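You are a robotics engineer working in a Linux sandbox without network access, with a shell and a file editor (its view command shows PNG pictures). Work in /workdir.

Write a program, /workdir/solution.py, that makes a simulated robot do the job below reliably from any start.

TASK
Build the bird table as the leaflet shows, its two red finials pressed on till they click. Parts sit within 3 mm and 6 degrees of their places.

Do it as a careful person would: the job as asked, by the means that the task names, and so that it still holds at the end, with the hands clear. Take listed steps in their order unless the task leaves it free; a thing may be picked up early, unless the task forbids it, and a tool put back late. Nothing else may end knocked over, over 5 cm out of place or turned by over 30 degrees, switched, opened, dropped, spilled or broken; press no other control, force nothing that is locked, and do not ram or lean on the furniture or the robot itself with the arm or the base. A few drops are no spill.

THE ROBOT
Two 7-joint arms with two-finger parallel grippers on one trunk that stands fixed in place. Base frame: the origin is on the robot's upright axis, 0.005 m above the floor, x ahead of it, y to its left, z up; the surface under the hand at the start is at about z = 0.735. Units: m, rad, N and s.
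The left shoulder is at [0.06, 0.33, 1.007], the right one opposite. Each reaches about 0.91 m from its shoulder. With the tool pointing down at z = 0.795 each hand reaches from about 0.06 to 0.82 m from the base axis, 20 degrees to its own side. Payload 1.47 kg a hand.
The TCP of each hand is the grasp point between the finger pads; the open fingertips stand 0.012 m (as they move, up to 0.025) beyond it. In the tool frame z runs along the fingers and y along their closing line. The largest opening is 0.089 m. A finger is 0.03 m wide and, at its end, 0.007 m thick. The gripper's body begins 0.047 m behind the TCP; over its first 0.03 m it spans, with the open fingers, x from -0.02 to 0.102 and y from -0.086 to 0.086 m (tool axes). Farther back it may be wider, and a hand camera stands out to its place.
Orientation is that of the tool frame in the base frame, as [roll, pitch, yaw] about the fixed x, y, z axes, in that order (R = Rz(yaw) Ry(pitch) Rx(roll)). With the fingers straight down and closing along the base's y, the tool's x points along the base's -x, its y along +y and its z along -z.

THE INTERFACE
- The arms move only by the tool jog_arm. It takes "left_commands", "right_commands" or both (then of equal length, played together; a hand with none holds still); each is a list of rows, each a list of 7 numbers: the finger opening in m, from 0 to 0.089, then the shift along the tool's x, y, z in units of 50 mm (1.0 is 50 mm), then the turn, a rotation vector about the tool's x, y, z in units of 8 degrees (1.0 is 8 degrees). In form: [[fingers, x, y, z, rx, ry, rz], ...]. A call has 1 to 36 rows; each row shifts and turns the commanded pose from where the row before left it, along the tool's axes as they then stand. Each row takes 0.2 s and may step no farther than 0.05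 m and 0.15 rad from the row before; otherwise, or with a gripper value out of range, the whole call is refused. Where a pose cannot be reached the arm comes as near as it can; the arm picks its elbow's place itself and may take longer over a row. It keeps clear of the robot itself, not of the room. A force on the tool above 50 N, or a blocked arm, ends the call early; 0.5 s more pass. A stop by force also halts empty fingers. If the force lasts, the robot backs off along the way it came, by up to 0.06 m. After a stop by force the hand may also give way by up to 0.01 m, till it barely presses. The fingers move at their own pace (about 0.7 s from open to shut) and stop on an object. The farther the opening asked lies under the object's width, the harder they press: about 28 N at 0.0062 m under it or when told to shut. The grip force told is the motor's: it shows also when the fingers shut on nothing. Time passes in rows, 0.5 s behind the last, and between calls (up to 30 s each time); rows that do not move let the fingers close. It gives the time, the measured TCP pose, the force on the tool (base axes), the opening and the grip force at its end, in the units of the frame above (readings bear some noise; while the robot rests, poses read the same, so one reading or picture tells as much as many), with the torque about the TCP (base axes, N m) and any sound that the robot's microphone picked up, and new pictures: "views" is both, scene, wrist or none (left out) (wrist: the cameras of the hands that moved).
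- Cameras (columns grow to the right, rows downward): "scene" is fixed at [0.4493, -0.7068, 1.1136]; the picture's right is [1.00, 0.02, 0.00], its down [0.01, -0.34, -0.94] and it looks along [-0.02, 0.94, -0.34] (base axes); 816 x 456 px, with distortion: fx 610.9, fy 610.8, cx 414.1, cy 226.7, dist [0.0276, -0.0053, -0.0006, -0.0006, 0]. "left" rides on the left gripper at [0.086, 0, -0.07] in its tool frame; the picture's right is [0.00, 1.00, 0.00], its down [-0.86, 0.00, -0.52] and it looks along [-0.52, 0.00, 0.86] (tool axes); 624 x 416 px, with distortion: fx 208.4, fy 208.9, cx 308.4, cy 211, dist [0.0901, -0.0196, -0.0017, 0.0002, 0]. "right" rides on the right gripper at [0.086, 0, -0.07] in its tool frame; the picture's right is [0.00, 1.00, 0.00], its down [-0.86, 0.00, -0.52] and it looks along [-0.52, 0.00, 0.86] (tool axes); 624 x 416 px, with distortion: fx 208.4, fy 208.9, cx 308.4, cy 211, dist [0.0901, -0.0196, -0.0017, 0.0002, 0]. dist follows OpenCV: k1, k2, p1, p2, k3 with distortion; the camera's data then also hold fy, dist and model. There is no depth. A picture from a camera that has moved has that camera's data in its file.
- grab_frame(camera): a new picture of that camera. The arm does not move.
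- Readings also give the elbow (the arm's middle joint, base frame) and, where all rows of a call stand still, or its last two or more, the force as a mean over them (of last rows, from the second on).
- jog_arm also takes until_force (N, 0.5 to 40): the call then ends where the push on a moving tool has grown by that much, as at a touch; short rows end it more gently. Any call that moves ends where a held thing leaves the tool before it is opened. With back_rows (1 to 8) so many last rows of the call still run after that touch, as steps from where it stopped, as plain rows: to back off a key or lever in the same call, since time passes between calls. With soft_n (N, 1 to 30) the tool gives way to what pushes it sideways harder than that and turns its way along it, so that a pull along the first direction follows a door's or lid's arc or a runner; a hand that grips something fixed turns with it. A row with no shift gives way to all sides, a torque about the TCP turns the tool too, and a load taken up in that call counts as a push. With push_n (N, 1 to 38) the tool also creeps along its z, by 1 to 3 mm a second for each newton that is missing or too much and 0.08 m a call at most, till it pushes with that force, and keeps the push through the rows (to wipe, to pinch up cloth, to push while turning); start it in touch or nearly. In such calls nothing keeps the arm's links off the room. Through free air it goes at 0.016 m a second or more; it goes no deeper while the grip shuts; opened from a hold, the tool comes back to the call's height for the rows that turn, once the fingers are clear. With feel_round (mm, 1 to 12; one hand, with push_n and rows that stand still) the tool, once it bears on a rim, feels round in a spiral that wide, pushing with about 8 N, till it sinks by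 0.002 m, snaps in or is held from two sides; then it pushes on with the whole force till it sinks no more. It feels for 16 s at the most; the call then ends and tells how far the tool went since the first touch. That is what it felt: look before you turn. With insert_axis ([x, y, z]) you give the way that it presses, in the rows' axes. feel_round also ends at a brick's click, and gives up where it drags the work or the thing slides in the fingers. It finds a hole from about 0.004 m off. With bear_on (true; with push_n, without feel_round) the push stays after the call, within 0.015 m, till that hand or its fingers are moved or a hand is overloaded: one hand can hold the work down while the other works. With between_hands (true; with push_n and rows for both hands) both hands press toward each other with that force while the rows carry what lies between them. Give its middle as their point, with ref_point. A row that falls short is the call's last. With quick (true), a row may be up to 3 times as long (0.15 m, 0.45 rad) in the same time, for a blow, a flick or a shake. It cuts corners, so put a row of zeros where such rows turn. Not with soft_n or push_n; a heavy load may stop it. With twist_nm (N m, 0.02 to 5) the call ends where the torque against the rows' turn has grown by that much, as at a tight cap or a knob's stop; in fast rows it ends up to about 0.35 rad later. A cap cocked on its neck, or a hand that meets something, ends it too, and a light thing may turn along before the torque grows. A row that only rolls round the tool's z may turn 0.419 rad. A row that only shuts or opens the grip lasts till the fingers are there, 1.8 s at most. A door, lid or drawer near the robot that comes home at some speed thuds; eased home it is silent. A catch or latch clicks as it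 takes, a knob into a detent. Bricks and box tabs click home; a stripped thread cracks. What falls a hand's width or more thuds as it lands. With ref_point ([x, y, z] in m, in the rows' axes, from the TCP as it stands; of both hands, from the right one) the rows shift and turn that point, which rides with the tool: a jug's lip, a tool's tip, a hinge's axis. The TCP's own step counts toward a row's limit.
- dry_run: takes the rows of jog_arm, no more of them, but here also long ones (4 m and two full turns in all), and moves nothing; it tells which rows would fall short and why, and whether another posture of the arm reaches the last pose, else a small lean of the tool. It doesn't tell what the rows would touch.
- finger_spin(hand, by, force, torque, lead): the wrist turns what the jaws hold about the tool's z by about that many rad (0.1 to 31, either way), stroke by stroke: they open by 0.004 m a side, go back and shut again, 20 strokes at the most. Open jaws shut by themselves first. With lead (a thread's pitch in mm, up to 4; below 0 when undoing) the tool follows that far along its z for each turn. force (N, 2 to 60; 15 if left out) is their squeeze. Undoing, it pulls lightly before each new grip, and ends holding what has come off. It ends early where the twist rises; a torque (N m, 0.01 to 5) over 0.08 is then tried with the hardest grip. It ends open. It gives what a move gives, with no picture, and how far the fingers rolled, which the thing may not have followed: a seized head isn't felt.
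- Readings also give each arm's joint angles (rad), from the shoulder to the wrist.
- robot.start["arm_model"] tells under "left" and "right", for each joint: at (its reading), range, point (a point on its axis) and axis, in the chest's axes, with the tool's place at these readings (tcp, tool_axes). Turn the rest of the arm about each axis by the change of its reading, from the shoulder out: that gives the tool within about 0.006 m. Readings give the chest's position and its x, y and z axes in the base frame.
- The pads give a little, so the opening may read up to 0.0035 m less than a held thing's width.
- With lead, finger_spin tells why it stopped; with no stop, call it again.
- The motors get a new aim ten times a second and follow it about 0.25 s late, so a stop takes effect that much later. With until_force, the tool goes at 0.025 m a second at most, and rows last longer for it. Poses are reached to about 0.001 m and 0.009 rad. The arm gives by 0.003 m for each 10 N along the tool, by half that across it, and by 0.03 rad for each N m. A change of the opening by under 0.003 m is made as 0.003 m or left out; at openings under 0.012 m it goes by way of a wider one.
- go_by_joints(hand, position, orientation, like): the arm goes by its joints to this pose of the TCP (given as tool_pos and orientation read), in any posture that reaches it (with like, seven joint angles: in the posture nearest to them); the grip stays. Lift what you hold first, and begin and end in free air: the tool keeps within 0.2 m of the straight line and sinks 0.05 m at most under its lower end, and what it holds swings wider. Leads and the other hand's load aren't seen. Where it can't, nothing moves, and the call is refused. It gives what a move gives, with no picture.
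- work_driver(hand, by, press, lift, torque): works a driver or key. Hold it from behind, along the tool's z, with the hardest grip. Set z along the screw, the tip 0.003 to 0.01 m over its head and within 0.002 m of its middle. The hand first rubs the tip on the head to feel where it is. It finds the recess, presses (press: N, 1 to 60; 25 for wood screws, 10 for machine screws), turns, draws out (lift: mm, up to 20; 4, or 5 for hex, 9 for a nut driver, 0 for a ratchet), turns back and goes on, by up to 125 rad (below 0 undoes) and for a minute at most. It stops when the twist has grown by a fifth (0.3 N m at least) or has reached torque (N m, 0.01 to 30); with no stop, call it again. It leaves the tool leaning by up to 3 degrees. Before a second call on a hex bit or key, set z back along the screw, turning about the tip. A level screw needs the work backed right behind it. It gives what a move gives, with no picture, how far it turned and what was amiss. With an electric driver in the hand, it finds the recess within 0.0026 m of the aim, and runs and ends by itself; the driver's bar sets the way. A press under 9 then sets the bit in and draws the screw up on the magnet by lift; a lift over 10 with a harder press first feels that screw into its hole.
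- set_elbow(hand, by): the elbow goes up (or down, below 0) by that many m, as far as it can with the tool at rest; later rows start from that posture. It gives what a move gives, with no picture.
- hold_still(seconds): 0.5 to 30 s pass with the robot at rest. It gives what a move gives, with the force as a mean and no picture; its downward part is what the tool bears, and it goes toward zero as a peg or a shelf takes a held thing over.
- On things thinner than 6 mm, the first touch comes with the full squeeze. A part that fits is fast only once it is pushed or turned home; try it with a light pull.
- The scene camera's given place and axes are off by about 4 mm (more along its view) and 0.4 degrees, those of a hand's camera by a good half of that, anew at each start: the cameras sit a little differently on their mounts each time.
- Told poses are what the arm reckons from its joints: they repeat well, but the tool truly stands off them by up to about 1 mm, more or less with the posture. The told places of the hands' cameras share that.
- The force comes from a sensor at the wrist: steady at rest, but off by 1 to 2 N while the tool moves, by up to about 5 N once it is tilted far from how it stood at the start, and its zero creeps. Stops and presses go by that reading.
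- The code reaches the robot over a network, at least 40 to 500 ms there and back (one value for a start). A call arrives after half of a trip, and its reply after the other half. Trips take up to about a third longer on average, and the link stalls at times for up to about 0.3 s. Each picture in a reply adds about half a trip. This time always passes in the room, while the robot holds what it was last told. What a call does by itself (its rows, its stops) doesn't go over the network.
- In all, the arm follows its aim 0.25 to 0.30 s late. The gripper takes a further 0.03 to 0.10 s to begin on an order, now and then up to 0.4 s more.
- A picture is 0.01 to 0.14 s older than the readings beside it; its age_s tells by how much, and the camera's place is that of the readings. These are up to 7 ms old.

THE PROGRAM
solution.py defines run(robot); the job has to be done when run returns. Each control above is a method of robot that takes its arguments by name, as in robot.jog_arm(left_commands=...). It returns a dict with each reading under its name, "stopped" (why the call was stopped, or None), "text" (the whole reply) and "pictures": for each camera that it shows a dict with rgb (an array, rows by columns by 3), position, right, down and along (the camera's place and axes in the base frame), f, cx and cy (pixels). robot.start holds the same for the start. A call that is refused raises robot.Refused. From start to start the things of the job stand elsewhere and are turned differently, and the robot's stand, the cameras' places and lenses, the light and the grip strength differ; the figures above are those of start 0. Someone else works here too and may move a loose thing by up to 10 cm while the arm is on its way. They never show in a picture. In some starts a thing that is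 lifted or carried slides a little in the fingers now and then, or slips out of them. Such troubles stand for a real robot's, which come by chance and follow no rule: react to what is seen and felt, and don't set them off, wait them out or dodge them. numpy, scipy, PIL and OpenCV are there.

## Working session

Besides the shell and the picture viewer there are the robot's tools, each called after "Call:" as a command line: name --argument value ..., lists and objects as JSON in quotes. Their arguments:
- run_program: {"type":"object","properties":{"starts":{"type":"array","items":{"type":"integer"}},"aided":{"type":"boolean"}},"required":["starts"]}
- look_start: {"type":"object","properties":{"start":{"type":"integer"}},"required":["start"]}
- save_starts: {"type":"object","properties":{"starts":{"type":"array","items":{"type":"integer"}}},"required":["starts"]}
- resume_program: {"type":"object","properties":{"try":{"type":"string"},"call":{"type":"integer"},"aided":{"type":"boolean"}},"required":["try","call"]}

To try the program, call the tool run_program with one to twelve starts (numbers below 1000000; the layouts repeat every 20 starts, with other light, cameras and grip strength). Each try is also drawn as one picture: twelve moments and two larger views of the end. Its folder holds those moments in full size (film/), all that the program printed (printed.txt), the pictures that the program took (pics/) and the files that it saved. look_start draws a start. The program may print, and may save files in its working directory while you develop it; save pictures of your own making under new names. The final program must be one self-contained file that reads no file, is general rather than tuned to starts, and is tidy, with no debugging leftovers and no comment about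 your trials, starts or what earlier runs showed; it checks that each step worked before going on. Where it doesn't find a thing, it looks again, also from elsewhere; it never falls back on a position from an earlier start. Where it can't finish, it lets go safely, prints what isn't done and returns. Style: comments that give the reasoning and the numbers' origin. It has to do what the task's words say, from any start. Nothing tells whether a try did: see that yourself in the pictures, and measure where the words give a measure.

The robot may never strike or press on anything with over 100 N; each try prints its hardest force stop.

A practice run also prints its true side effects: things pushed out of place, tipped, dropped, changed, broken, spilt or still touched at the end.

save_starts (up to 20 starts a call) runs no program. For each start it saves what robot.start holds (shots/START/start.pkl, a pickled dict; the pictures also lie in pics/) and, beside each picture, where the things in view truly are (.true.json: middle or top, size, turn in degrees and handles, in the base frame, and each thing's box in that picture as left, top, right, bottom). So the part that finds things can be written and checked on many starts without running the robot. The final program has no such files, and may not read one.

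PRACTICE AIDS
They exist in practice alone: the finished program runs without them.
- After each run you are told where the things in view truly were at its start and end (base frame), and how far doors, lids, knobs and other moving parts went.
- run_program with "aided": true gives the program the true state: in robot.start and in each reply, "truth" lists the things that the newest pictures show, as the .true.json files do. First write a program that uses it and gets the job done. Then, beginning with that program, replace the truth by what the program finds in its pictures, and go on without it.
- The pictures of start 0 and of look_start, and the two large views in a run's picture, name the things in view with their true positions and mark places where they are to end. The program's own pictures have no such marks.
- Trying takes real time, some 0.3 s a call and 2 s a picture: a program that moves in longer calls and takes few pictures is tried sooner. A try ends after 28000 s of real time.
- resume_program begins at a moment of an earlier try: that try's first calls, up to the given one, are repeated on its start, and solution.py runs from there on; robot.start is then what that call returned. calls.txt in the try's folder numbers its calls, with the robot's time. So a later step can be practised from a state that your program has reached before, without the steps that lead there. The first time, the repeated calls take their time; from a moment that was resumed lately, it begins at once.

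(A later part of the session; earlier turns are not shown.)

```bash
cd /workdir/dev; cat src/10_geometry.py src/20_shape.py src/25_kit.py
```

```text
import functools
import itertools

import cv2
import numpy as np
from scipy.spatial import ConvexHull
from scipy.spatial.transform import Rotation

MM = 1e-3
DEG = np.pi / 180
X, Y, Z = np.eye(3)


# ----------------------------------------------------------------------------
# Poses (4 x 4 matrices)
# ----------------------------------------------------------------------------

def pose(rotation=np.eye(3), position=(0, 0, 0)):
    T = np.eye(4)
    T[:3, :3], T[:3, 3] = rotation, position
    return T


def shift(vector):
    return pose(position=vector)


def turn(vector):
    return pose(cv2.Rodrigues(np.array(vector, float))[0])


def inverse(T):
    return pose(T[:3, :3].T, -T[:3, :3].T @ T[:3, 3])


def moved(T, points):
    return points @ T[:3, :3].T + T[:3, 3]


def nudged(T, step):
    """T after a step (shift, rotation vector) along its own axes."""
    return T @ shift(step[:3]) @ turn(step[3:])


def step_between(A, B):
    """The step along A's axes that leads to B."""
    D = inverse(A) @ B
    return np.r_[D[:3, 3], Rotation.from_matrix(D[:3, :3]).as_rotvec()]


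def norm(vectors):
    return np.linalg.norm(vectors, axis=-1)


def unit(vectors):
    return vectors / (norm(vectors)[..., None] + 1e-12)


def spread(shift_mm, turn_deg):
    """Six standard deviations of a pose; either argument is one value or three."""
    return np.r_[np.ones(3) * shift_mm * MM, np.ones(3) * turn_deg * DEG]


def pointing_down(position, yaw, pitch=0.0):
    """A tool pose with the fingers down, whose camera looks out along yaw.

    A positive pitch swings the fingers back, so the camera looks more steeply down.
    """
    return shift(position) @ turn(Z * yaw) @ turn(Y * (np.pi + pitch))


# ----------------------------------------------------------------------------
# Shapes
# ----------------------------------------------------------------------------

CREASE, OUTLINE, MOUTH = range(3)  # kinds of edge; a mouth is the rim of a hole or groove
SIDES = 10                         # round solids count as prisms of this many sides


class Shape:
    """A rigid thing, described in mm and kept in m.

    edges   points on sharp edges, for the cameras to find
    limbs   points on the axes of round pieces, whose outline depends on the viewpoint
    solids  convex pieces (as planes), which hide things and take up room
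    skin    points on the surface, for keeping clear of it
    """

    def __init__(self, name, colour, flips=(), is_round=False):
        self.name, self.colour = name, colour
        self.flips = flips              # axes about which half a turn leaves it the same
        self.is_round = is_round        # any turn about z leaves it the same
        self.edges = np.zeros((0, 13))  # point, tangent, both faces' normals, is a mouth
        self.limbs = np.zeros((0, 8))   # point, axis, radius, slope of the radius
        self.solids = np.zeros((0, SIDES + 2, 4))
        self.balls = np.zeros((0, 4))   # a sphere round each solid
        self.skin = np.zeros((0, 3))
        self.bulk = np.zeros((0, 3))    # points well inside the solids

    def _edge(self, points, tangents, first, second, mouth):
        columns = np.broadcast_arrays(points * MM, tangents, first, second)
        rows = np.c_[np.hstack(columns), np.full(len(points), mouth)]
        self.edges = np.vstack([self.edges, rows])

    def _line(self, a, b, first, second, mouth=False):
        # The count grows with the root of the length, so short ends have their say too.
        count = int(1.3 * np.sqrt(norm(b - a)) - 0.5)
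        along = (np.arange(count)[:, None] + 0.8) / (count + 0.6)
        self._edge(a + along * (b - a), unit(b - a), first, second, mouth)

    def _solid(self, corners):
        corners = corners * MM
        planes = ConvexHull(corners).equations
        alike = planes[:, :3] @ planes[:, :3].T > 0.9999
        planes = planes[np.unique(alike.argmax(1))]
        self.solids = np.vstack([self.solids, np.resize(planes, (1, SIDES + 2, 4))])
        middle = corners.mean(0)
        self.balls = np.vstack([self.balls, np.r_[middle, norm(corners - middle).max()]])
        inner = np.linspace(middle, corners[::len(corners) // 8 | 1], 4, False)
        self.bulk = np.vstack([self.bulk, inner.reshape(-1, 3)])

    @staticmethod
    def _between(a, b, pitch=4.0):
        return np.linspace(a, b, int(np.max(norm(b - a)) / pitch) + 2)

    @staticmethod
    def _spokes(frame, count):
        angles = np.arange(count)[:, None] * 2 * np.pi / count
        return np.cos(angles) * frame[:3, 0] + np.sin(angles) * frame[:3, 1]

    def prism(self, outline, depth, frame=pose(), pieces=None):
        """An anticlockwise outline in the frame's xy, drawn out evenly along its z.

        pieces lists the corners of its convex parts, where it has several.
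        """
        flat = moved(frame, np.c_[outline, np.zeros(len(outline))])
        axis = frame[:3, 2]
        half = axis * depth / 2
        ahead = np.roll(flat, -1, 0)
        walls = unit(np.cross(ahead - flat, axis))
        for i, (a, b) in enumerate(zip(flat, ahead)):
            self._line(a + half, b + half, axis, walls[i])
            self._line(a - half, b - half, -axis, walls[i])
            self._line(a - half, a + half, walls[i - 1], walls[i])
            wall = self._between(self._between(a, b) - half, self._between(a, b) + half, 6.0)
            self.skin = np.vstack([self.skin, wall.reshape(-1, 3) * MM])
        for piece in pieces or [range(len(flat))]:
            self._solid(np.vstack([flat[list(piece)] + half, flat[list(piece)] - half]))
        return self

    def block(self, length, width, height, at=(0, 0, 0)):
        """A box whose underside's middle is at `at`."""
        outline = np.array([(-1, -1), (1, -1), (1, 1), (-1, 1)]) * (length / 2, width / 2)
        return self.prism(outline, height, shift(at + Z * height / 2))

    def turned(self, profile, rims, frame=pose()):
        """A round piece from (radius, height) pairs going up; rims are its sharp corners."""
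        profile = np.array(profile, float)
        origin, axis = frame[:3, 3], frame[:3, 2]
        runs = unit(np.diff(profile, axis=0))
        normals = np.vstack([(0, -1), runs[:, ::-1] * (1, -1), (0, 1)])
        for i in rims:
            radius, height = profile[i]
            spokes = self._spokes(frame, 2 * int(2.6 * np.sqrt(radius) + 0.5))
            below, above = (spokes * n[0] + axis * n[1] for n in normals[i:i + 2])
            self._edge(origin + axis * height + spokes * radius, np.cross(axis, spokes),
                       above, below, False)
        for (r0, h0), (r1, h1) in zip(profile, profile[1:]):
            spokes = self._spokes(frame, 4 * int(r0 / 2 + 2))
            wall = self._between(spokes * r0 + axis * h0, spokes * r1 + axis * h1)
            self.skin = np.vstack([self.skin, (origin + wall.reshape(-1, 3)) * MM])
            count = int((h1 - h0) / 3 + 0.3)
            for t in (np.arange(count) + 0.5) / max(count, 1):
                point, radius = origin + axis * (h0 + t * (h1 - h0)), r0 + t * (r1 - r0)
                limb = np.r_[point * MM, axis, radius * MM, (r1 - r0) / (h1 - h0)]
                self.limbs = np.vstack([self.limbs, limb])
            if count:
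                spokes = self._spokes(frame, SIDES)
                self._solid(origin + np.vstack([spokes * r0 + axis * h0, spokes * r1 + axis * h1]))
        return self

    def hole(self, at, diameter, facing=Z):
        spokes = self._spokes(pose(), 2 * int(2.6 * np.sqrt(diameter / 2) + 0.5))
        self._edge(at + spokes * diameter / 2, np.cross(Z, spokes), facing, -spokes, True)
        return self

    def groove(self, at, length, width):
        ends = at + np.array([(-1, -1, 0), (1, -1, 0), (1, 1, 0), (-1, 1, 0)]) * (length, width, 0) / 2
        for a, b in zip(ends, np.roll(ends, -1, 0)):
            self._line(a, b, Z, unit(np.cross(Z, b - a)), True)
        return self

    def centre(self):
        return (self.skin.min(0) + self.skin.max(0)) / 2

    def radius(self):
        return norm(self.skin - self.centre).max()

    def twins(self):
        """The moves that bring the shape back onto itself (but for the spin of a round one)."""
        return [pose()] + [shift(self.centre) @ turn(axis * np.pi) @ shift(-self.centre)
                           for axis in self.flips]

    def apart(self, A, B):
        """How far the shape's ends move from pose A to the nearest pose that looks like B."""
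        ends = self.centre + self.radius * np.array([Z, -Z] if self.is_round else [X, -X, Z / 4])
        return min(norm(moved(A, ends) - moved(B @ twin, ends)).max() for twin in self.twins)

    def yaw_period(self, up):
        if self.is_round and abs(up[2]) > 0.9:
            return 0.0
        return np.pi if any(abs(axis @ up) > 0.9 for axis in self.flips) else 2 * np.pi

    def seen_from_above(self, up, count=72):
        """Points, directions and radii (0 for sharp ones) of edges that any high view shows."""
        points, tangents, first, second = (self.edges[:, i:i + 3] for i in (0, 3, 6, 9))
        shown = (first @ up > 0.3) | ((second @ up > 0.3) & (self.edges[:, 12] == 0))
        shown &= ~self.hides(up * 10, points, -0.25 * MM)
        rows = np.vstack([np.c_[points, tangents, np.zeros(len(points))][shown],
                          self.limbs[:, :7], self.limbs[:, :7] * (1, 1, 1, 1, 1, 1, -1)])
        rows = rows[np.linspace(0, len(rows) - 1, min(count, len(rows))).astype(int)]
        return rows[:, :3], rows[:, 3:6], rows[:, 6]

    def contour(self, eye):
        """Edges that face the eye: points, tangents, directions off the material, kinds."""
        points, tangents, first, second = (self.edges[:, i:i + 3] for i in (0, 3, 6, 9))
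        mouth = self.edges[:, 12] > 0
        sight = unit(eye - points)
        a, b = (sight * first).sum(1), (sight * second).sum(1)
        shown = np.where(mouth, a > 0.2, (a > 0) | (b > 0))
        kinds = np.where(mouth, MOUTH, np.where((a > 0) & (b > 0), CREASE, OUTLINE))
        outward = np.where(mouth[:, None], second, first + second)
        found = [(points[shown], tangents[shown], outward[shown], kinds[shown])]

        # A cone's outline runs where its surface normal is square to the line of sight.
        centre, axis, radius, slope = np.split(self.limbs, [3, 6, 7], 1)
        along = ((eye - centre) * axis).sum(1, keepdims=True)
        across = eye - centre - along * axis
        cosine = (radius + slope * along) / (norm(across)[:, None] + 1e-9)
        shown = np.abs(cosine[:, 0]) < 0.9
        sine = np.sqrt(1 - np.minimum(cosine ** 2, 1))
        near = unit(across)
        side = np.cross(axis, near)
        for spoke in (cosine * near + sine * side, cosine * near - sine * side):
            found.append(((centre + radius * spoke)[shown], unit(axis + slope * spoke)[shown],
                          spoke[shown], np.full(shown.sum(), OUTLINE)))
        return [np.concatenate(column) for column in zip(*found)]

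    def hides(self, eye, points, margin):
        """Which points lie behind the solids, grown by margin (all in the shape's frame)."""
        rays = points - eye
        to_ball = self.balls[:, :3] - eye
        miss = norm(to_ball) ** 2 - np.maximum(unit(rays) @ to_ball.T, 0) ** 2
        ray, solid = np.nonzero(miss < (self.balls[:, 3] + abs(margin)) ** 2)
        room = (margin - self.solids[..., 3] - self.solids[..., :3] @ eye)[solid]
        speed = np.einsum("nkj,nj->nk", self.solids[solid, :, :3], rays[ray]) + 1e-12
        enter = np.where(speed < 0, room / speed, 0).max(1)
        leave = np.where(speed > 0, room / speed, 1).min(1)
        return np.bincount(ray[enter < np.minimum(leave, 1)], minlength=len(points)) > 0

    def distance(self, points):
        """How far each point lies outside the solids, at least (below 0: inside)."""
        planes = self.solids.reshape(-1, 4)
        heights = planes[:, :3] @ points.T + planes[:, 3:]
        return heights.reshape(len(self.solids), SIDES + 2, -1).max(1).min(0)


class Body:
    """A thing at a place. A held one has its hand, and T is then given in the tool's frame."""

    def __init__(self, shape, T, hand=None):
        self.shape, self.T, self.hand = shape, T, hand

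    @property
    def centre(self):
        return moved(self.T, self.shape.centre)

    def seen_at(self, view):
        return view.tools[self.hand] @ self.T if self.hand else self.T


# ----------------------------------------------------------------------------
# The kit. Sizes are in mm, measured on the parts in close pictures.
# A part's origin is the middle of the face it stands on when built, x along its length.
# ----------------------------------------------------------------------------

UPRIGHT = turn(X * 90 * DEG)   # for outlines drawn in x and z
HALF_TURN = turn(Z * 180 * DEG)
ROOF_PITCH = 28 * DEG
TRAY_HEIGHT = 11.3 * MM


def add_dowel(shape, height, frame):
    shape.turned([(3.45, 0), (3.45, height - 1.2), (2.5, height)], [2], frame)


def floor_shape():
    shape = Shape("floor", "wood").block(200, 150, 18)
    for side in (-1, 1):
        shape.hole((80 * side, 55, 18), 10).hole((80 * side, -55, 18), 10)
        shape.groove((0, 64 * side, 18), 124.4, 8.3).groove((89 * side, 0, 18), 8.3, 74.4)
    return shape.hole((-30, 0, 18), 49.7).hole((38, 0, 18), 7.8)


def gable_shape():
    outline = [(-70, 0), (70, 0), (70, 9.7), (7.3, 43), (7.3, 27.7),
               (-7.3, 27.7), (-7.3, 43), (-70, 9.7)]
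    shape = Shape("gable", "wood", [Z])
    shape.prism(outline, 18, UPRIGHT, [(0, 1, 2, 4, 5, 7), (2, 3, 4), (5, 6, 7)])
    for side in (-1, 1):
        add_dowel(shape, 15, shift((49.6 * side, 0, 20.6)) @ turn(Y * side * ROOF_PITCH))
        shape.hole((55 * side, 0, 0), 10.6, -Z)
    return shape


def ridge_shape():
    right = [(70.5, 0), (70.5, 6.1), (89.5, 6.1), (89.5, 0), (104, 0), (104, 30)]
    outline = right + [(-x, z) for x, z in right[::-1]]
    shape = Shape("ridge beam", "wood", [Z])
    shape.prism(outline, 14, UPRIGHT, [(0, 1, 10, 11), (2, 3, 4, 5), (6, 7, 8, 9), (2, 5, 6, 9)])
    for side in (-1, 1):
        add_dowel(shape, 23, shift((60 * side, 0, 30)))
    return shape


def drilled_board(name, colour, size, hole_x, diameter, flips=(X, Y, Z)):
    shape = Shape(name, colour, flips).block(*size)
    for x in (-hole_x, hole_x):
        shape.hole((x, 0, size[2]), diameter).hole((x, 0, 0), diameter, -Z)
    return shape


def panel_shape():
    shape = drilled_board("roof panel", "green", (216, 92, 8), 80, 8.1, flips=())
    for x in (-56, 0, 56):
        shape.block(13.6, 73.4, 11.8, (x, -9, 8))  # the battens run out at the eaves, -y
    return shape


def post_shape():
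    lower = [(10, 0), (10, 15.5), (7.8, 19.5), (9.7, 23), (7.5, 28), (9.5, 41)]
    upper = [(radius, 90 - height) for radius, height in lower[::-1]]
    profile = [(3.8, -14), (5, -12.5), (5, 0)] + lower + upper + [(5, 90), (5, 114.5), (3.8, 116)]
    return Shape("post", "wood", is_round=True).turned(profile, [0, 1, 3, 14, 17])


def small_parts_tray():
    shape = Shape("tray of small parts", "grey").block(329.6, 299.6, 11.3)
    shape.block(27.5, 27.5, 14, (40, -120, 11.3))  # the peg's stand
    for x, y, gap, length in [(-143, 72, 7.5, 74), (-100, 72, 7.5, 74), (-143, -65, 7.5, 44),
                              (-100, -65, 7.5, 44), (143, 36, 10.5, 104)]:
        for side in (-1, 1):
            shape.block(4, length, 5, (x + side * gap, y, 11.3))  # rails beside thin parts
    return shape


def roof_tray():
    shape = Shape("tray of roof parts", "grey").block(329.6, 299.6, 11.3)
    shape.block(240, 30, 15, (-15, -126, 11.3))  # the posts' rack
    return shape.block(48, 8, 6, (112, -46, 11.3)).block(48, 8, 6, (112, 114, 11.3))


def leaflet_shape():
    leaning = turn(X * 60 * DEG)
    return Shape("leaflet", "white").prism([(-220, 0), (220, 0), (220, 310), (-220, 310)], 4, leaning)


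FLOOR = floor_shape()
LONG_SLAT = Shape("long slat", "wood", [X, Y, Z]).block(123.6, 7.9, 29.9)
SHORT_SLAT = Shape("short slat", "wood", [X, Y, Z]).block(73.6, 7.9, 29.9)
DISH = Shape("seed dish", "blue", is_round=True).turned(
    [(24.2, 0), (24.5, 7.5), (27, 25.6), (26, 26.4)], [0, 2])
PEG = Shape("apple peg", "wood", is_round=True).turned(
    [(2.8, -13), (4, -11.5), (4, 0), (8, 0), (8, 16.3), (5, 20.5), (4.9, 47), (2, 58)], [0, 1, 3, 4])
POST = post_shape()
BEAM = drilled_board("wall plate", "wood", (192, 18, 16), 80, 10.4)
GABLE = gable_shape()
RIDGE = ridge_shape()
PANEL = panel_shape()
CAP = drilled_board("ridge cap", "white", (215.6, 36, 12), 60, 8.1)
FINIAL = Shape("finial", "red", is_round=True).turned(
    [(9, 0), (9, 13.6), (5.2, 16), (8.5, 22), (8, 26.7), (4.5, 30.4), (1, 31.6)], [0, 1]
).hole((0, 0, 0), 7.4, -Z)
TRAYS = [small_parts_tray(), roof_tray()]
LEAFLET = leaflet_shape()


# ----------------------------------------------------------------------------
# The gripper
# ----------------------------------------------------------------------------

WIDE_OPEN = 0.089


def fingertip(opening):
    """How far the fingertips stand beyond the TCP: each finger swings on a 55 mm link."""
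    return 0.0255 - 0.055 + np.sqrt(0.055 ** 2 - (opening / 2 - 0.009) ** 2)


@functools.lru_cache(maxsize=None)
def gripper_shape(opening_mm):
    shape = Shape("gripper", "black")
    pad, tip = opening_mm / 2, fingertip(opening_mm * MM) / MM
    for frame in (turn(Z * 90 * DEG) @ UPRIGHT, turn(Z * -90 * DEG) @ UPRIGHT):
        for outline, width in [([(0, -41), (7, -41), (7, 0), (0, 0)], 30),         # pad
                               ([(7, -41), (13, -41), (13, -8), (7, -8)], 15),     # its backing
                               ([(0, -60), (30, -78), (42, -72), (17, -36), (0, -36)], 28)]:
            shape.prism(np.add(outline, (pad, tip)), width, frame)
    shape.prism([(-40, -150), (40, -150), (21, -47), (-21, -47)], 104, UPRIGHT)    # housing
    shape.prism([(-56, -115), (-28, -115), (-28, -74), (-56, -74)], 36, UPRIGHT)   # plug
    return shape.prism([(34, -125), (88, -98), (105, -79), (92, -62), (72, -72), (34, -110)],
                       32, UPRIGHT)                                                # camera
```

```bash
cd /workdir/dev; cat src/30_view.py src/35_fit.py src/40_search.py
```

```text
# ----------------------------------------------------------------------------
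# Pictures, and fitting shapes to their edges
# ----------------------------------------------------------------------------

# Brightness and two colour differences; those count more, as grain and shadows leave them alone.
CHANNELS = np.array([[0.33, 0.34, 0.33], [0.6, 0.0, -0.6], [-0.35, 0.7, -0.35]], np.float32)


def sample(image, pixels, interpolation=cv2.INTER_LINEAR):
    """The image's values at an (n, m, 2) array of pixels."""
    runs = np.array_split(pixels.astype(np.float32), pixels.shape[1] // 30000 + 1, 1)
    return np.hstack([cv2.remap(image, run, None, interpolation, borderMode=cv2.BORDER_REPLICATE)
                      for run in runs])  # OpenCV takes under 32767 columns at a time


class View:
    """One picture, with the pose of its camera and of the hands at that moment."""

    def __init__(self, picture, mount, tools, grippers):
        self.rgb = np.asarray(picture["rgb"])
        self.focal = np.array([picture["f"], picture.get("fy", picture["f"])])
        self.middle = np.array([picture["cx"], picture["cy"]])
        self.lens = [float(k) for k in picture.get("dist", np.zeros(5))]
        axes = np.array([picture["right"], picture["down"], picture["along"]]).T
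        self.told = pose(Rotation.from_matrix(axes).as_matrix(), picture["position"])
        self.mount = mount          # the camera's error on its mount, shared by its views
        self.slack = np.zeros(6)    # what the arm's own error adds in this posture
        self.tools, self.grippers = tools, grippers
        self.range = 2.6 * MM * picture["f"]  # farther off, a slat is under 3 px wide
        image = cv2.GaussianBlur(self.rgb.astype(np.float32) @ CHANNELS.T, (0, 0), 0.6)
        self.dx = cv2.Scharr(image, -1, 1, 0, scale=1 / 32)
        self.dy = cv2.Scharr(image, -1, 0, 1, scale=1 / 32)
        # Most of a picture is plain surface, so the median gradient tells its grain.
        self.grain = float(np.median(norm(self.dx[::4, ::4]))) + 0.3

    @property
    def T(self):
        return nudged(self.told, self.mount + self.slack)

    def project(self, points):
        local = moved(inverse(self.T), points)
        depth = np.maximum(local[..., 2], 1e-3)
        x, y = local[..., 0] / depth, local[..., 1] / depth
        k1, k2, p1, p2, k3 = self.lens
        r2 = np.minimum(x * x + y * y, 3.5)  # the lens model folds back beyond the corners
        gain = 1 + r2 * (k1 + r2 * (k2 + r2 * k3)) + np.clip(2 * (p1 * y + p2 * x), -0.1, 0.1)
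        return np.stack([x * gain + p2 * r2, y * gain + p1 * r2], -1) * self.focal + self.middle

    def rays(self, pixels):
        flat = cv2.undistortPoints(((pixels - self.middle) / self.focal)[None], np.eye(3),
                                   np.array(self.lens)).reshape(-1, 2)
        return unit(np.c_[flat, np.ones(len(flat))]) @ self.T[:3, :3].T

    def frames(self, pixels, border=4):
        rows, columns = self.rgb.shape[:2]
        u, v = pixels[..., 0], pixels[..., 1]
        return (u > border) & (v > border) & (u < columns - 1 - border) & (v < rows - 1 - border)

    def hidden(self, points, bodies, margin):
        eye = self.T[:3, 3]
        behind = np.zeros(len(points), bool)
        rays = unit(points - eye)
        for body in bodies if len(points) else []:
            T = body.seen_at(self)
            towards = moved(T, body.shape.centre) - eye
            if towards @ towards - max((rays @ towards).max(), 0) ** 2 < body.shape.radius ** 2:
                back = inverse(T)
                behind |= body.shape.hides(moved(back, eye), moved(back, points), margin)
        return behind

    def shows(self, points):
        shown = self.frames(self.project(points)) & (norm(points - self.told[:3, 3]) < self.range)
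        shown[shown] = ~self.hidden(points[shown], self.grippers, 0.8 * MM)
        return shown

    def edgels(self):
        return Edgels(self)


class Trace:
    """A body's visible edges in one view, and the picture's edges found across them."""

    def __init__(self, view, body, others, reach):
        self.view, self.body = view, body
        T = body.seen_at(view)
        eye = moved(inverse(T), view.T[:3, 3])
        local, tangents, outward, kinds = body.shape.contour(eye)
        points = moved(T, local)
        keep = ~body.shape.hides(eye, local, -0.25 * MM)
        self.possible = keep.sum()
        keep[keep] = view.shows(points[keep])
        # Sight lines end 4 mm early, so that what a body stands on does not hide its foot.
        ends = points[keep] + 4 * MM * unit(view.told[:3, 3] - points[keep])
        keep[keep] = ~view.hidden(ends, [other for other in others if other is not body], 0.8 * MM)
        points, tangents, outward = points[keep], tangents[keep], outward[keep]
        self.points, self.kinds, self.keep = points, kinds[keep], keep
        if not len(points):
            return
        probes = view.project(points[:, None] + np.vstack([np.zeros(3), np.eye(3) * 1e-4]))
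        self.pixels = probes[:, 0]
        flow = (probes[:, 1:] - probes[:, :1]) / 1e-4
        normals = unit(np.einsum("nij,ni->nj", flow, tangents @ T[:3, :3].T))[:, ::-1] * (1, -1)
        gain = np.einsum("nij,nj->ni", flow, normals)
        sign = np.where((gain * (outward @ T[:3, :3].T)).sum(1) < 0, -1, 1)[:, None]
        self.normals = normals * sign  # in the picture, pointing off the material
        self.gain = gain * sign        # pixels along the normal for each m that the point moves
        self._measure(reach)

    def __len__(self):
        return len(self.points)

    def _measure(self, reach):
        steps = np.arange(-reach - 1, reach + 1.1, 1.0)
        line = self.pixels[:, None] + self.normals[:, None] * steps[:, None]
        nx, ny = self.normals[:, 0, None, None], self.normals[:, 1, None, None]
        aside = self.normals[:, None, ::-1] * (0.7, -0.7)
        dx, dy = (sum(sample(image, line + s * aside, cv2.INTER_CUBIC) for s in (-1, 1)) / 2
                  for image in (self.view.dx, self.view.dy))
        across, along = dx * nx + dy * ny, dy * nx - dx * ny
        size = norm(across)
        before, here, after = size[:, :-2], size[:, 1:-1], size[:, 2:]
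        peak = (here > before) & (here >= after)
        peak &= (self.kinds != MOUTH)[:, None] | (across[:, 1:-1, 0] < 0)  # holes are dark
        curve = np.minimum(before - 2 * here + after, -1e-6)
        self.offsets = steps[1:-1] + np.where(peak, 0.5 * (before - after) / curve, 0)
        energy = np.maximum(here ** 2 - 4 * norm(along)[:, 1:-1] ** 2, 0) * peak
        self.quality = energy / (energy + (3 * self.view.grain) ** 2)
        self.strength = np.sqrt(energy)

    def match(self, expected, tolerance):
        """For each point the likeliest edge near the expected offset: its miss and weight."""
        misses = self.offsets - np.reshape(expected, (-1, 1))
        nearness = np.exp(-0.5 * (misses / tolerance) ** 2)
        best = (self.quality * np.sqrt(self.strength) * nearness).argmax(1)
        rows = np.arange(len(self))
        return misses[rows, best], (self.quality * nearness)[rows, best]

    def leverage(self, frame):
        """Pixels that each point moves for a step of the given frame, which carries it."""
        moment = np.cross(self.points - frame[:3, 3], self.gain)
        return np.hstack([self.gain @ frame[:3, :3], moment @ frame[:3, :3]])


class Freedom:
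    """Bodies that may move as one in a fit, by sigma along the axes of frame."""

    def __init__(self, bodies, sigma, frame=None):
        self.bodies, self.sigma = bodies, sigma
        self.frame = shift(bodies[0].centre) if frame is None else frame
        self.step = np.zeros(6)
        self.origins = [inverse(self.frame) @ body.T for body in bodies]

    def apply(self):
        for body, origin in zip(self.bodies, self.origins):
            body.T = nudged(self.frame, self.step) @ origin


EDGE_NOISE = 0.6  # px; single points scatter by 0.25, but those along one edge err together


def fit(views, freedoms, scenery, reach=6, calibrate=False):
    """Move bodies until their edges lie on the pictures' edges, from up to reach px away.

    With calibrate, the errors of the cameras' mounts and of the arms' poses are fitted too.
    """
    unknowns = {id(free.step): (free.step, free.sigma) for free in freedoms}
    for view in views if calibrate else []:
        unknowns[id(view.mount)] = (view.mount, spread(3, 0.3))
        unknowns[id(view.slack)] = (view.slack, spread(0.3, 0.05))
    columns = {key: np.arange(6) + 6 * i for i, key in enumerate(unknowns)}
    stiffness = np.concatenate([sigma for _, sigma in unknowns.values()]) ** -2.0
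    tolerance = reach * 0.6
    while tolerance > 0.45:
        equations = []
        for view, free in itertools.product(views, freedoms):
            for body in free.bodies:
                trace = Trace(view, body, scenery, max(2, round(tolerance / 0.6)))
                if not len(trace):
                    continue
                frame = body.seen_at(view) @ inverse(body.T) @ nudged(free.frame, free.step)
                J, keys = trace.leverage(frame), [free.step]
                if calibrate:
                    camera = -trace.leverage(view.T)
                    J = np.hstack([J, camera, camera * (body.hand is None)])
                    keys += [view.mount, view.slack]
                equations.append((trace, J, np.concatenate([columns[id(key)] for key in keys])))
        so_far = np.concatenate([value for value, _ in unknowns.values()])
        change = np.zeros(len(so_far))
        for _ in range(3):
            H, g = np.diag(stiffness), -stiffness * so_far
            for trace, J, index in equations:
                expected = J @ change[index]
                miss, weight = trace.match(expected, max(tolerance, 0.7))
                weighted = J.T * weight / EDGE_NOISE ** 2
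                H[np.ix_(index, index)] += weighted @ J
                g[index] += weighted @ (miss + expected)
            change = np.linalg.solve(H, g)
            tolerance *= 0.8
        for key, (value, _) in unknowns.items():
            value += change[columns[key]]
        for free in freedoms:
            free.apply()


def has_colour(rgb, colour):
    """Generous tests, as the light, the cameras and the paint all vary."""
    r, g, b = np.moveaxis(rgb + 4.0, -1, 0)
    if colour == "red":
        return (r > 1.75 * g) & (r > 1.5 * b)
    if colour == "blue":
        return b > 1.35 * r
    if colour == "green":
        return (g > 1.08 * r) & (g > b)
    if colour == "white":
        return (r < 1.4 * b) & (r > 0.85 * b) & (g > 110)
    if colour == "wood":
        return (r > 1.08 * b) & (r > g)
    return r < 1.25 * b


def support(views, body, scenery):
    """How well the pictures bear a body out (0 to 1), and how many views' worth of it they show."""
    agreed = asked = shown = 0.0
    for view in views:
        trace = Trace(view, body, scenery, 2)
        if len(trace) < 6:
            continue
        weight = trace.match(0, 1.0)[1]
        inside = sample(view.rgb, (trace.pixels - 2 * trace.normals)[None])[0]
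        weight *= np.where(has_colour(inside, body.shape.colour), 1, 0.3)
        # Two faces that meet in a crease are often lit alike, so a missing crease says little.
        counts = np.where(trace.kinds == CREASE, 0.3, 1)
        agreed += weight @ counts
        asked += counts.sum()
        shown += len(trace) / trace.possible
    return agreed / (asked + 2), shown


# ----------------------------------------------------------------------------
# Finding things anywhere on the table
# ----------------------------------------------------------------------------

class Edgels:
    """A view's edge pixels: each is a ray, and a plane through it in which the edge must lie."""

    def __init__(self, view):
        edges = cv2.Canny((view.dx * 16).astype(np.int16), (view.dy * 16).astype(np.int16),
                          24 * view.grain, 48 * view.grain, L2gradient=True)
        rows, columns = np.nonzero(edges)
        dx, dy = view.dx[rows, columns], view.dy[rows, columns]
        angle = 0.5 * np.arctan2(2 * (dx * dy).sum(1), (dx * dx - dy * dy).sum(1))
        across = np.c_[np.cos(angle), np.sin(angle)]
        pixels = np.c_[columns, rows].astype(float)
        energy = (dx * dx + dy * dy).sum(1)
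        self.eye, self.range = view.T[:3, 3], view.range
        self.rays = view.rays(pixels)
        self.planes = unit(np.cross(self.rays, view.rays(pixels + across[:, ::-1] * (1, -1))))
        self.quality = 250 * energy / (energy + (4 * view.grain) ** 2)
        self.quality[view.hidden(self.eye + 0.15 * self.rays, view.grippers, 1 * MM)] = 0
        self.sides = sample(view.rgb, np.array([pixels + 2 * across, pixels - 2 * across]))


class Sweep:
    """Scores every place and turn of a shape over a patch of the table.

    For one height and one direction, the edge pixels that could belong to such an edge are cast
    onto a map of the patch, from all views. A pose's score is then a sum of shifted maps.
    """

    LAYER = TRAY_HEIGHT / 4

    def __init__(self, views, shape, low, high, pitch):
        self.views, self.shape, self.pitch = views, shape, pitch
        self.rim = int(shape.radius / pitch) + 2
        self.origin = np.array(low[:2]) - self.rim * pitch
        self.size = (np.subtract(high[:2], low[:2]) / pitch).astype(int) + 1
        self.tinted = [has_colour(view.edgels.sides, shape.colour).any(0) for view in views]
        self.maps = {}

    def edge_map(self, key):
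        if key not in self.maps:
            height, direction, radius = key[0] * self.LAYER, unit(np.array(key[1:4])), key[4] * MM
            total = np.zeros(self.size + 2 * self.rim, np.uint16)
            for view, tinted in zip(self.views, self.tinted):
                edgels = view.edgels
                chosen = tinted & (np.abs(edgels.planes @ direction) < 0.25)
                rays, planes = edgels.rays[chosen], edgels.planes[chosen]
                aside = np.cross(direction, rays)
                starts = edgels.eye + radius * unit(aside)  # from a round outline to its axis
                run = (height - starts[:, 2]) / np.minimum(rays[:, 2], -1e-3)
                cells = ((starts + rays * run[:, None])[:, :2] - self.origin) / self.pitch
                cells = np.rint(cells).astype(int)
                good = (np.abs(planes @ direction) < 0.28 * norm(aside)) & (run < edgels.range)
                good &= np.all((cells >= 0) & (cells < total.shape), 1)
                marks = np.zeros(total.shape, np.uint8)
                marks[tuple(cells[good].T)] = edgels.quality[chosen][good] / 3
                total += marks + 2 * cv2.dilate(marks, None)
            self.maps[key] = total // 4
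        return self.maps[key]

    def coverage(self, height):
        """How many of the views show each place."""
        axes = [(np.arange(0, n, 5) + self.rim + 2) * self.pitch for n in self.size]
        grid = np.stack(np.meshgrid(*axes, [height], indexing="ij"), -1)[:, :, 0]
        points = grid.reshape(-1, 3) + np.r_[self.origin, 0]
        count = sum(view.shows(points) for view in self.views).reshape(grid.shape[:2])
        width = self.rim // 5 * 2 + 1
        count = cv2.blur(count.astype(np.float32), (width, width))
        return cv2.resize(count, (int(self.size[1]), int(self.size[0])))

    def guesses(self, rest, level, count):
        """The best (score, pose) pairs for the shape lying on one face at one height."""
        shape = self.shape
        lying = rest @ shift(-shape.centre)
        lying[2, 3] += level - moved(lying, shape.skin)[:, 2].min()
        points, directions, radii = shape.seen_from_above(rest[2, :3])
        sweep = shape.yaw_period(rest[2, :3])
        yaws = np.linspace(0, sweep, int(sweep / min(2 * self.pitch / shape.radius, 0.2)) + 1, False)
        best = np.zeros(self.size, np.uint16)
        best_yaw = np.zeros(self.size)
        for yaw in yaws:
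            T = turn(Z * yaw) @ lying
            places, ways = moved(T, points), directions @ T[:3, :3].T
            ways *= np.where(ways @ (1, 0.01, 0.001) < 0, -1, 1)[:, None]
            keys = np.rint(np.c_[places[:, 2] / self.LAYER, ways * 4, radii / MM]).astype(int)
            cells = np.rint(places[:, :2] / self.pitch).astype(int) + self.rim
            score = np.zeros_like(best)
            for key, (i, j) in zip(keys.tolist(), cells.tolist()):
                score += self.edge_map(tuple(key))[i:i + len(best), j:j + best.shape[1]]
            best_yaw[score > best] = yaw
            best = np.maximum(best, score)
        seen = self.coverage(moved(lying, shape.centre)[2])
        score = best / (62.5 * len(points) * (np.maximum(seen, 1) + 0.7))
        peaks = np.argwhere((score == cv2.dilate(score, np.ones((5, 5)))) & (score > 0))
        peaks = peaks[np.argsort(-score[tuple(peaks.T)])[:count]]
        return [(score[i, j], shift(np.r_[self.origin + (self.rim + np.r_[i, j]) * self.pitch, 0])
                 @ turn(Z * best_yaw[i, j]) @ lying) for i, j in peaks]


def overlap(a, b, depth=2.5 * MM):
    """Whether two bodies would take up the same room."""
    if norm(a.centre - b.centre) > a.shape.radius + b.shape.radius:
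        return False
    return any(one.shape.distance(moved(inverse(one.T) @ other.T, other.shape.bulk)).min() < -depth
               for one, other in ((a, b), (b, a)))


def candidates(views, shape, patch, rests, levels, scenery, count, pitch=2 * MM):
    """Up to count fitted (support, body) pairs within patch, best first, clear of the scenery."""
    sweep = Sweep(views, shape, *patch, pitch)
    guesses = [guess for rest in rests for level in levels
               for guess in sweep.guesses(rest, level, 20 * count)]
    found, tried = [], []
    for _, T in sorted(guesses, key=lambda guess: -guess[0]):
        body = Body(shape, T)
        if (any(shape.apart(T, other) < 4 * pitch for other in tried)
                or any(overlap(body, other) for other in scenery)):
            continue
        # Many things look much the same either way round, so both ways are tried.
        turned = shift(body.centre) @ HALF_TURN @ shift(-body.centre) @ T
        for start in [T] + [turned] * int(shape.apart(T, turned) > 4 * pitch):
            body = Body(shape, start)
            fit(views, [Freedom([body], spread((4, 4, 2), (2, 2, 5)))], scenery, reach=5)
            score, shown = support(views, body, scenery)
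            if shown > 0.4:
                found.append((score, body))
        tried.append(T)
        if len(tried) == count:
            break
    return sorted(found, key=lambda pair: -pair[0])
```

```bash
cd /workdir/dev; cat src/50_arm.py rec.py off.py util.py ex4.py t1.py
```

```text
# ----------------------------------------------------------------------------
# The arms
# ----------------------------------------------------------------------------

class Setback(Exception):
    """A step did not work out; looking again and starting it anew may help."""


class Kinematics:
    """One arm's geometry, from the robot's own model of it."""

    def __init__(self, start, side):
        model, chest = start["arm_model"][side], np.array(start["chest position"])
        self.zero = np.array(model["at"])
        self.low, self.high = (np.array(model["range"]) + (0.12, -0.12)).T  # keep off the stops
        self.points, self.axes = model["point"] + chest, unit(np.array(model["axis"]))
        rotation = Rotation.from_euler("xyz", start[side + "_orientation"]).as_matrix()
        self.tool = pose(rotation, model["tcp"] + chest)
        self.shoulder = self.points[0]
        self.sense = np.sign(self.axes[0, 2])  # the arms mirror each other

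    def chain(self, joints):
        """Tool poses, joint places and joint axes for rows of joint angles."""
        T = np.tile(np.eye(4), (len(joints), 1, 1))
        points, axes = np.zeros((2, len(joints), 7, 3))
        for i, angle in enumerate((joints - self.zero).T[..., None, None]):
            R = T[:, :3, :3]
            points[:, i], axes[:, i] = R @ self.points[i] + T[:, :3, 3], R @ self.axes[i]
            K = np.cross(np.eye(3), self.axes[i])
            T[:, :3, :3] = R @ (np.eye(3) + np.sin(angle) * K + (1 - np.cos(angle)) * (K @ K))
            T[:, :3, 3] = points[:, i] - T[:, :3, :3] @ self.points[i]
        return T @ self.tool, points, axes

    def bearing(self, position):
        offset = position - self.shoulder
        return np.arctan2(offset[..., 1], offset[..., 0])

    def postures(self, targets):
        """Elbow-up joint angles for tool poses, and which of the poses are well within reach."""
        targets = np.reshape(targets, (-1, 4, 4))
        joints = np.tile([0, 0.3, 0, 1.7, 0, 1.14, 0], (len(targets), 1))  # tool straight down
        joints[:, 0] = self.sense * self.bearing(targets[:, :3, 3] - 0.2 * targets[:, :3, 2])
        roll = self.chain(joints)[0].transpose(0, 2, 1)[:, :3, :3] @ targets[:, :3, :3]
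        joints[:, 6] = self.sense * np.arctan2(roll[:, 1, 0] - roll[:, 0, 1],
                                               roll[:, 0, 0] + roll[:, 1, 1])
        for round_ in range(24):
            # The spare joint is spent on keeping the three rolling joints near their middles.
            pull = np.array([0, 0, 1, 0, 0.1, 0, 0.01]) * (2e-4 if round_ < 18 else 0)
            joints = np.clip(joints, self.low, self.high)
            tools, points, axes = self.chain(joints)
            twist = Rotation.from_matrix(targets[:, :3, :3] @ tools[:, :3, :3].transpose(0, 2, 1))
            error = np.hstack([targets[:, :3, 3] - tools[:, :3, 3], 0.3 * twist.as_rotvec()])
            J = np.concatenate([np.cross(axes, tools[:, None, :3, 3] - points), 0.3 * axes], 2)
            step = np.linalg.solve(J @ J.transpose(0, 2, 1) + np.diag(pull + 2e-4),
                                   J @ error[..., None] - (pull * joints)[..., None])[..., 0]
            joints = joints + step / np.maximum(1, np.abs(step).max(1, keepdims=True) / 0.4)
        # The arm is straight at an elbow reading of 0.4; 0.75 leaves 1 cm of reach in hand.
        good = (norm(error) < 0.5 * MM) & (joints[:, 3] > 0.75) & (np.abs(joints[:, 2]) < 0.7)
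        return np.clip(joints, self.low, self.high), good


class Arm:
    """One arm's readings and its plain moves."""

    def __init__(self, rig, side):
        self.rig, self.side = rig, side
        self.kinematics = Kinematics(rig.robot.start, side)
        self.mount = np.zeros(6)
        self.read(rig.robot.start)
        self.aim, self.jaws = self.T, WIDE_OPEN  # what the arm was last told

    def read(self, reply):
        rotation = Rotation.from_euler("xyz", reply[self.side + "_orientation"]).as_matrix()
        self.T = pose(rotation, reply[self.side + "_tool_pos"])
        self.joints = np.array(reply[self.side + "_joint angles"])
        self.force = np.array(reply[self.side + "_wrist_force"])
        self.opening = reply[self.side + "_gripper_width"]

    def reaches(self, targets):
        return self.kinematics.postures(targets)[1]

    def jog(self, rows, **options):
        rows = [[float(self.jaws), *map(float, row / spread(50, 8))] for row in rows]
        return self.rig.call("jog_arm", **{self.side + "_commands": rows}, **options)

    def swing(self, target, joints):
        """Go by the joints, which also brings a drifted elbow back up."""
        reply = self.rig.call(
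            "go_by_joints", hand=self.side, position=target[:3, 3].tolist(), like=joints.tolist(),
            orientation=Rotation.from_matrix(target[:3, :3]).as_euler("xyz").tolist())
        self.aim = self.T if reply["stopped"] else target
        if reply["stopped"]:
            raise Setback(f"the {self.side} arm was stopped on its way")

    def line(self, target, pace=25 * MM, touch=None):
        """Go straight, pace m a row. With touch (N), stop at a contact and tell if there was one."""
        start = self.aim
        way = step_between(start, target)
        count = int(min(max(norm(way[:3]) / pace, norm(way[3:]) / 0.1) + 1, 36))
        stations = [nudged(start, way * i / count) for i in range(count + 1)]
        reply = self.jog([step_between(a, b) for a, b in zip(stations, stations[1:])],
                         **({"until_force": touch} if touch else {}))
        touched = bool(reply["stopped"])
        self.aim = target
        if touched:  # the robot then aims at the point of the line that the tool has got to
            gone = step_between(start, self.T)[:3] @ way[:3] / (way[:3] @ way[:3] + 1e-12)
            self.aim = nudged(start, way * np.clip(gone, 0, 1))
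        if np.any(np.abs(step_between(self.aim, self.T)) > spread(4, 1.5)) and not touch:
            self.aim = self.T
            raise Setback(f"the {self.side} arm fell short")
        return touched

    def set_jaws(self, opening):
        self.jaws = float(np.clip(opening, 0, WIDE_OPEN))
        self.jog([np.zeros(6)])


class Rig:
    """The robot: its two arms, its cameras and its microphone."""

    def __init__(self, robot):
        self.robot = robot
        self.arms = [Arm(self, "left"), Arm(self, "right")]
        self.mounts = {"scene": np.zeros(6), **{arm.side: arm.mount for arm in self.arms}}

    def call(self, control, **arguments):
        try:
            reply = getattr(self.robot, control)(**arguments)
        except self.robot.Refused as refusal:
            raise Setback(f"{control} was refused: {refusal}") from refusal
        for arm in self.arms:
            if arm.side + "_tool_pos" in reply:
                arm.read(reply)
        return reply

    def view(self, camera, reply=None):
        reply = reply or self.call("grab_frame", camera=camera)
        grippers = [Body(gripper_shape(round(arm.opening / MM)), arm.T) for arm in self.arms]
        return View(reply["pictures"][camera], self.mounts[camera],
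                    {arm: arm.T for arm in self.arms}, grippers)


# ---- dev recorder -----------------------------------------------------------
import pickle as _pk, time as _tm, traceback as _tb
np.set_printoptions(precision=2,suppress=True,linewidth=200)
_LOG=None; _REC=None
def log(*a):
    print(f'[{_REC.n if _REC else 0}]',*a,file=_LOG,flush=True)
class _Rec:
    def __init__(s,robot):
        s.r=robot; s.start=robot.start; s.Refused=robot.Refused; s.f=open('rec.pkl','wb'); s.n=0; s.put('start',{},robot.start); s.t=0
    def put(s,name,k,o):
        if isinstance(o,dict):
            o=dict(o); o['pictures']={c:{a:b for a,b in p.items() if a!='rgb'} for c,p in o.get('pictures',{}).items()}
        _pk.dump((name,k,o),s.f); s.f.flush()
    def __getattr__(s,name):
        def f(**k):
            s.n+=1; t=_tm.time()
            try: o=getattr(s.r,name)(**k)
            except s.Refused as e: s.put(name,k,str(e)); log('REFUSED',name,e); raise
            s.t+=_tm.time()-t
            s.put(name,k,o)
            for key in o:
                if 'sound' in key or 'heard' in key: log('SOUND',o[key])
            return o
        return f
_run=run
def run(robot):
    global _LOG,_REC
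    _LOG=open('log.txt','w'); _REC=_Rec(robot); t=_tm.time()
    try: _run(_REC)
    except Exception: log(_tb.format_exc()); raise
    finally: log('wall',round(_tm.time()-t),'in calls',round(_REC.t),'cpu',round(_tm.process_time()))
# offline helpers: load sources, replay recordings
import glob,os,pickle,time,sys,json
for _f in sorted(glob.glob('/workdir/dev/src/*.py')): exec(compile(open(_f).read(),_f,'exec'))
from util import save,sheet,label
np.set_printoptions(precision=2,suppress=True,linewidth=200)
def log(*a): print(*a)
def records(d):
    d=glob.glob('/workdir/runs/'+d)[0]; out=[]
    with open(d+'/rec.pkl','rb') as f:
        while True:
            try: out.append(pickle.load(f))
            except EOFError: break
    files={c:sorted(glob.glob(f'{d}/pics/*_{c}.png'),key=lambda p:int(os.path.basename(p).split('_')[0])) for c in('scene','left','right')}
    for n,k,o in out:
        if isinstance(o,dict):
            for c,p in o['pictures'].items(): p['file']=files[c].pop(0) if files[c] else None
    return out
def withrgb(o):
    o=dict(o); o['pictures']={c:{**p,'rgb':cv2.imread(p['file'])[:,:,::-1].copy()} for c,p in o['pictures'].items()}; return o
class Fake:
    class Refused(Exception): pass
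    def __init__(s,recs): s.recs=recs; s.start=withrgb(recs[0][2]); s.n=0
def allviews(d):
    R=records(d); rig=Rig(Fake(R)); V=[]
    for i,(n,k,o) in enumerate(R):
        if not isinstance(o,dict): continue
        for a in rig.arms:
            if a.side+'_tool_pos' in o: a.read(o)
        for c in o['pictures']:
            v=rig.view(c,withrgb(o)); v.cam=c; v.n=i; V.append(v)
    return R,rig,V
def draw(v,bodies,k=2,others=None):
    im=cv2.resize(v.rgb,None,fx=k,fy=k,interpolation=cv2.INTER_CUBIC)
    for b in bodies:
        t=Trace(v,b,bodies if others is None else others,3)
        if not len(t): continue
        e,w=t.match(0,1)
        for p,x in zip(t.pixels,w): cv2.circle(im,tuple(np.round(((p+.5)*k-.5)*16).astype(int).tolist()),12,(0,255,0) if x>0.4 else (255,0,255),-1,cv2.LINE_AA,4)
    return im
def desc(b): return f"{b.shape.name} {b.centre/MM} {Rotation.from_matrix(b.T[:3,:3]).as_euler('xyz',degrees=True)}"
import json,numpy as np,cv2,glob,os,pickle
def load(path):
    path=path.replace('.png','')
    c=json.load(open(path+'.json'))
    for k in ('position','right','down','along','dist'): c[k]=np.array(c[k],float)
    c['rgb']=cv2.imread(path+'.png')[:,:,::-1].copy(); c['name']=path
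    return c
def proj(c,P):
    P=np.asarray(P,float); q=(P-c['position'])@np.array([c['right'],c['down'],c['along']]).T
    x=q[...,0]/q[...,2];y=q[...,1]/q[...,2];r=x*x+y*y;k1,k2,p1,p2,k3=c['dist']
    g=1+k1*r+k2*r*r+k3*r**3
    return np.stack([c['f']*(x*g+2*p1*x*y+p2*(r+2*x*x))+c['cx'],c['fy']*(y*g+p1*(r+2*y*y)+2*p2*x*y)+c['cy']],-1)
def save(n,im): cv2.imwrite('/workdir/tmp/'+n+'.png',np.ascontiguousarray(im[:,:,::-1]) if im.ndim==3 else im)
def sheet(ims,cols,scale=1):
    ims=[cv2.resize(i,None,fx=scale,fy=scale,interpolation=cv2.INTER_CUBIC if scale>1 else cv2.INTER_AREA) if scale!=1 else i for i in ims]
    h=max(i.shape[0] for i in ims);w=max(i.shape[1] for i in ims);rows=-(-len(ims)//cols)
    W=np.zeros((rows*h,cols*w,3),np.uint8)
    for k,i in enumerate(ims): W[(k//cols)*h:(k//cols)*h+i.shape[0],(k%cols)*w:(k%cols)*w+i.shape[1]]=i if i.ndim==3 else i[...,None]
    return W
def label(im,t):
    im=np.ascontiguousarray(im).copy(); cv2.putText(im,str(t),(4,14),0,0.5,(0,0,0),3); cv2.putText(im,str(t),(4,14),0,0.5,(255,255,0),1); return im
def run(robot):
    import os,time
    log(os.getcwd(),os.path.exists('/workdir/dev/rec.py'),os.cpu_count(),time.time())
    rig=Rig(robot);L,R=rig.arms
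    T=list(robot.start['truth'])
    def go(a,t):
        for i in range(30):
            q,ok=a.kinematics.postures(t)
            if ok[0]: break
            t=shift(unit((a.kinematics.shoulder-t[:3,3])*(1,1,0))*0.01)@t
        a.swing(t,q[0])
    pg=[t for t in T if 'peg' in t['name']][0]; po=[t for t in T if 'post' in t['name']]; fl=T[0]; z=fl['foot_top_z'][0]
    TR=shift((*pg['centre'][:2],z))@turn(Z*(pg['yaw']+90)*DEG)@shift((-.04,.12,0))
    TL=shift((*np.mean([p['centre'][:2] for p in po],0),z))@turn(Z*(po[0]['yaw']+90)*DEG)@shift((.015,.126,0))
    for a,tr,ys,s in((R,TR,(0.0,-0.25),-1),(L,TL,(0.25,0.55),1)):
        if a is R: go(L,pointing_down((0.33,0.55,1.07),-90*DEG))
        for y,yaw in zip(ys,(-s*90,-s*90)):
            go(a,pointing_down((0.52,y,1.07),yaw*DEG,10*DEG)); rig.view(a.side)
        c=tr[:3,3]
        for yaw in (45,135,225,315):
            w=a.kinematics.bearing(c)-s*yaw*DEG
            go(a,pointing_down(c+Z*0.19-0.04*np.array([np.cos(w),np.sin(w),0]),w,15*DEG)); rig.view(a.side)
        p=moved(TR,np.array([-.12,-.132,.0113])) if a is R else np.array([*fl['centre'][:2],z+.018])+turn(Z*fl['yaw']*DEG)[:3,0]*0.015
        w=a.kinematics.bearing(p)+np.pi
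        go(a,pointing_down(p+Z*0.19,w)); a.set_jaws(0.018); a.line(pointing_down(p+Z*0.05,w)); rig.view(a.side)
        log('touch',a.line(pointing_down(p+Z*0.02,w),pace=1.5*MM,touch=2),a.T[:3,3]/MM,p/MM)
        a.line(pointing_down(p+Z*0.2,w)); go(a,pointing_down((0.33,0.55*s,1.07),-s*90*DEG))
from off import *
for d in sys.argv[1:]:
    R,rig,V=allviews('00[67]_start'+d); tr=R[0][2]['truth']
    wide=[V[i] for i in (0,1,2,3,4,10,11)]
    t=time.time(); patch=((0.25,-0.55),(0.85,0.85))
    print('==',d,tr[0]['centre'],tr[0]['yaw'],[round(v.grain,1) for v in wide],[len(v.edgels.rays) for v in wide])
    C=candidates(wide,FLOOR,patch,[pose()],0.735+np.arange(-2,4)*TRAY_HEIGHT/2,[],3,3*MM)
    for s,b in C[:3]: print(round(s,2),desc(b))
    z=C[0][1].T[2,3]; print(time.time()-t)
    for sh in TRAYS+[LEAFLET]:
        C=candidates(wide,sh,patch if sh is not LEAFLET else((0.6,-0.4),(1.15,0.7)),[pose()],[z],[],2,4*MM)
        print([round(s,2) for s,b in C],desc(C[0][1]),round(time.time()-t,1))
```

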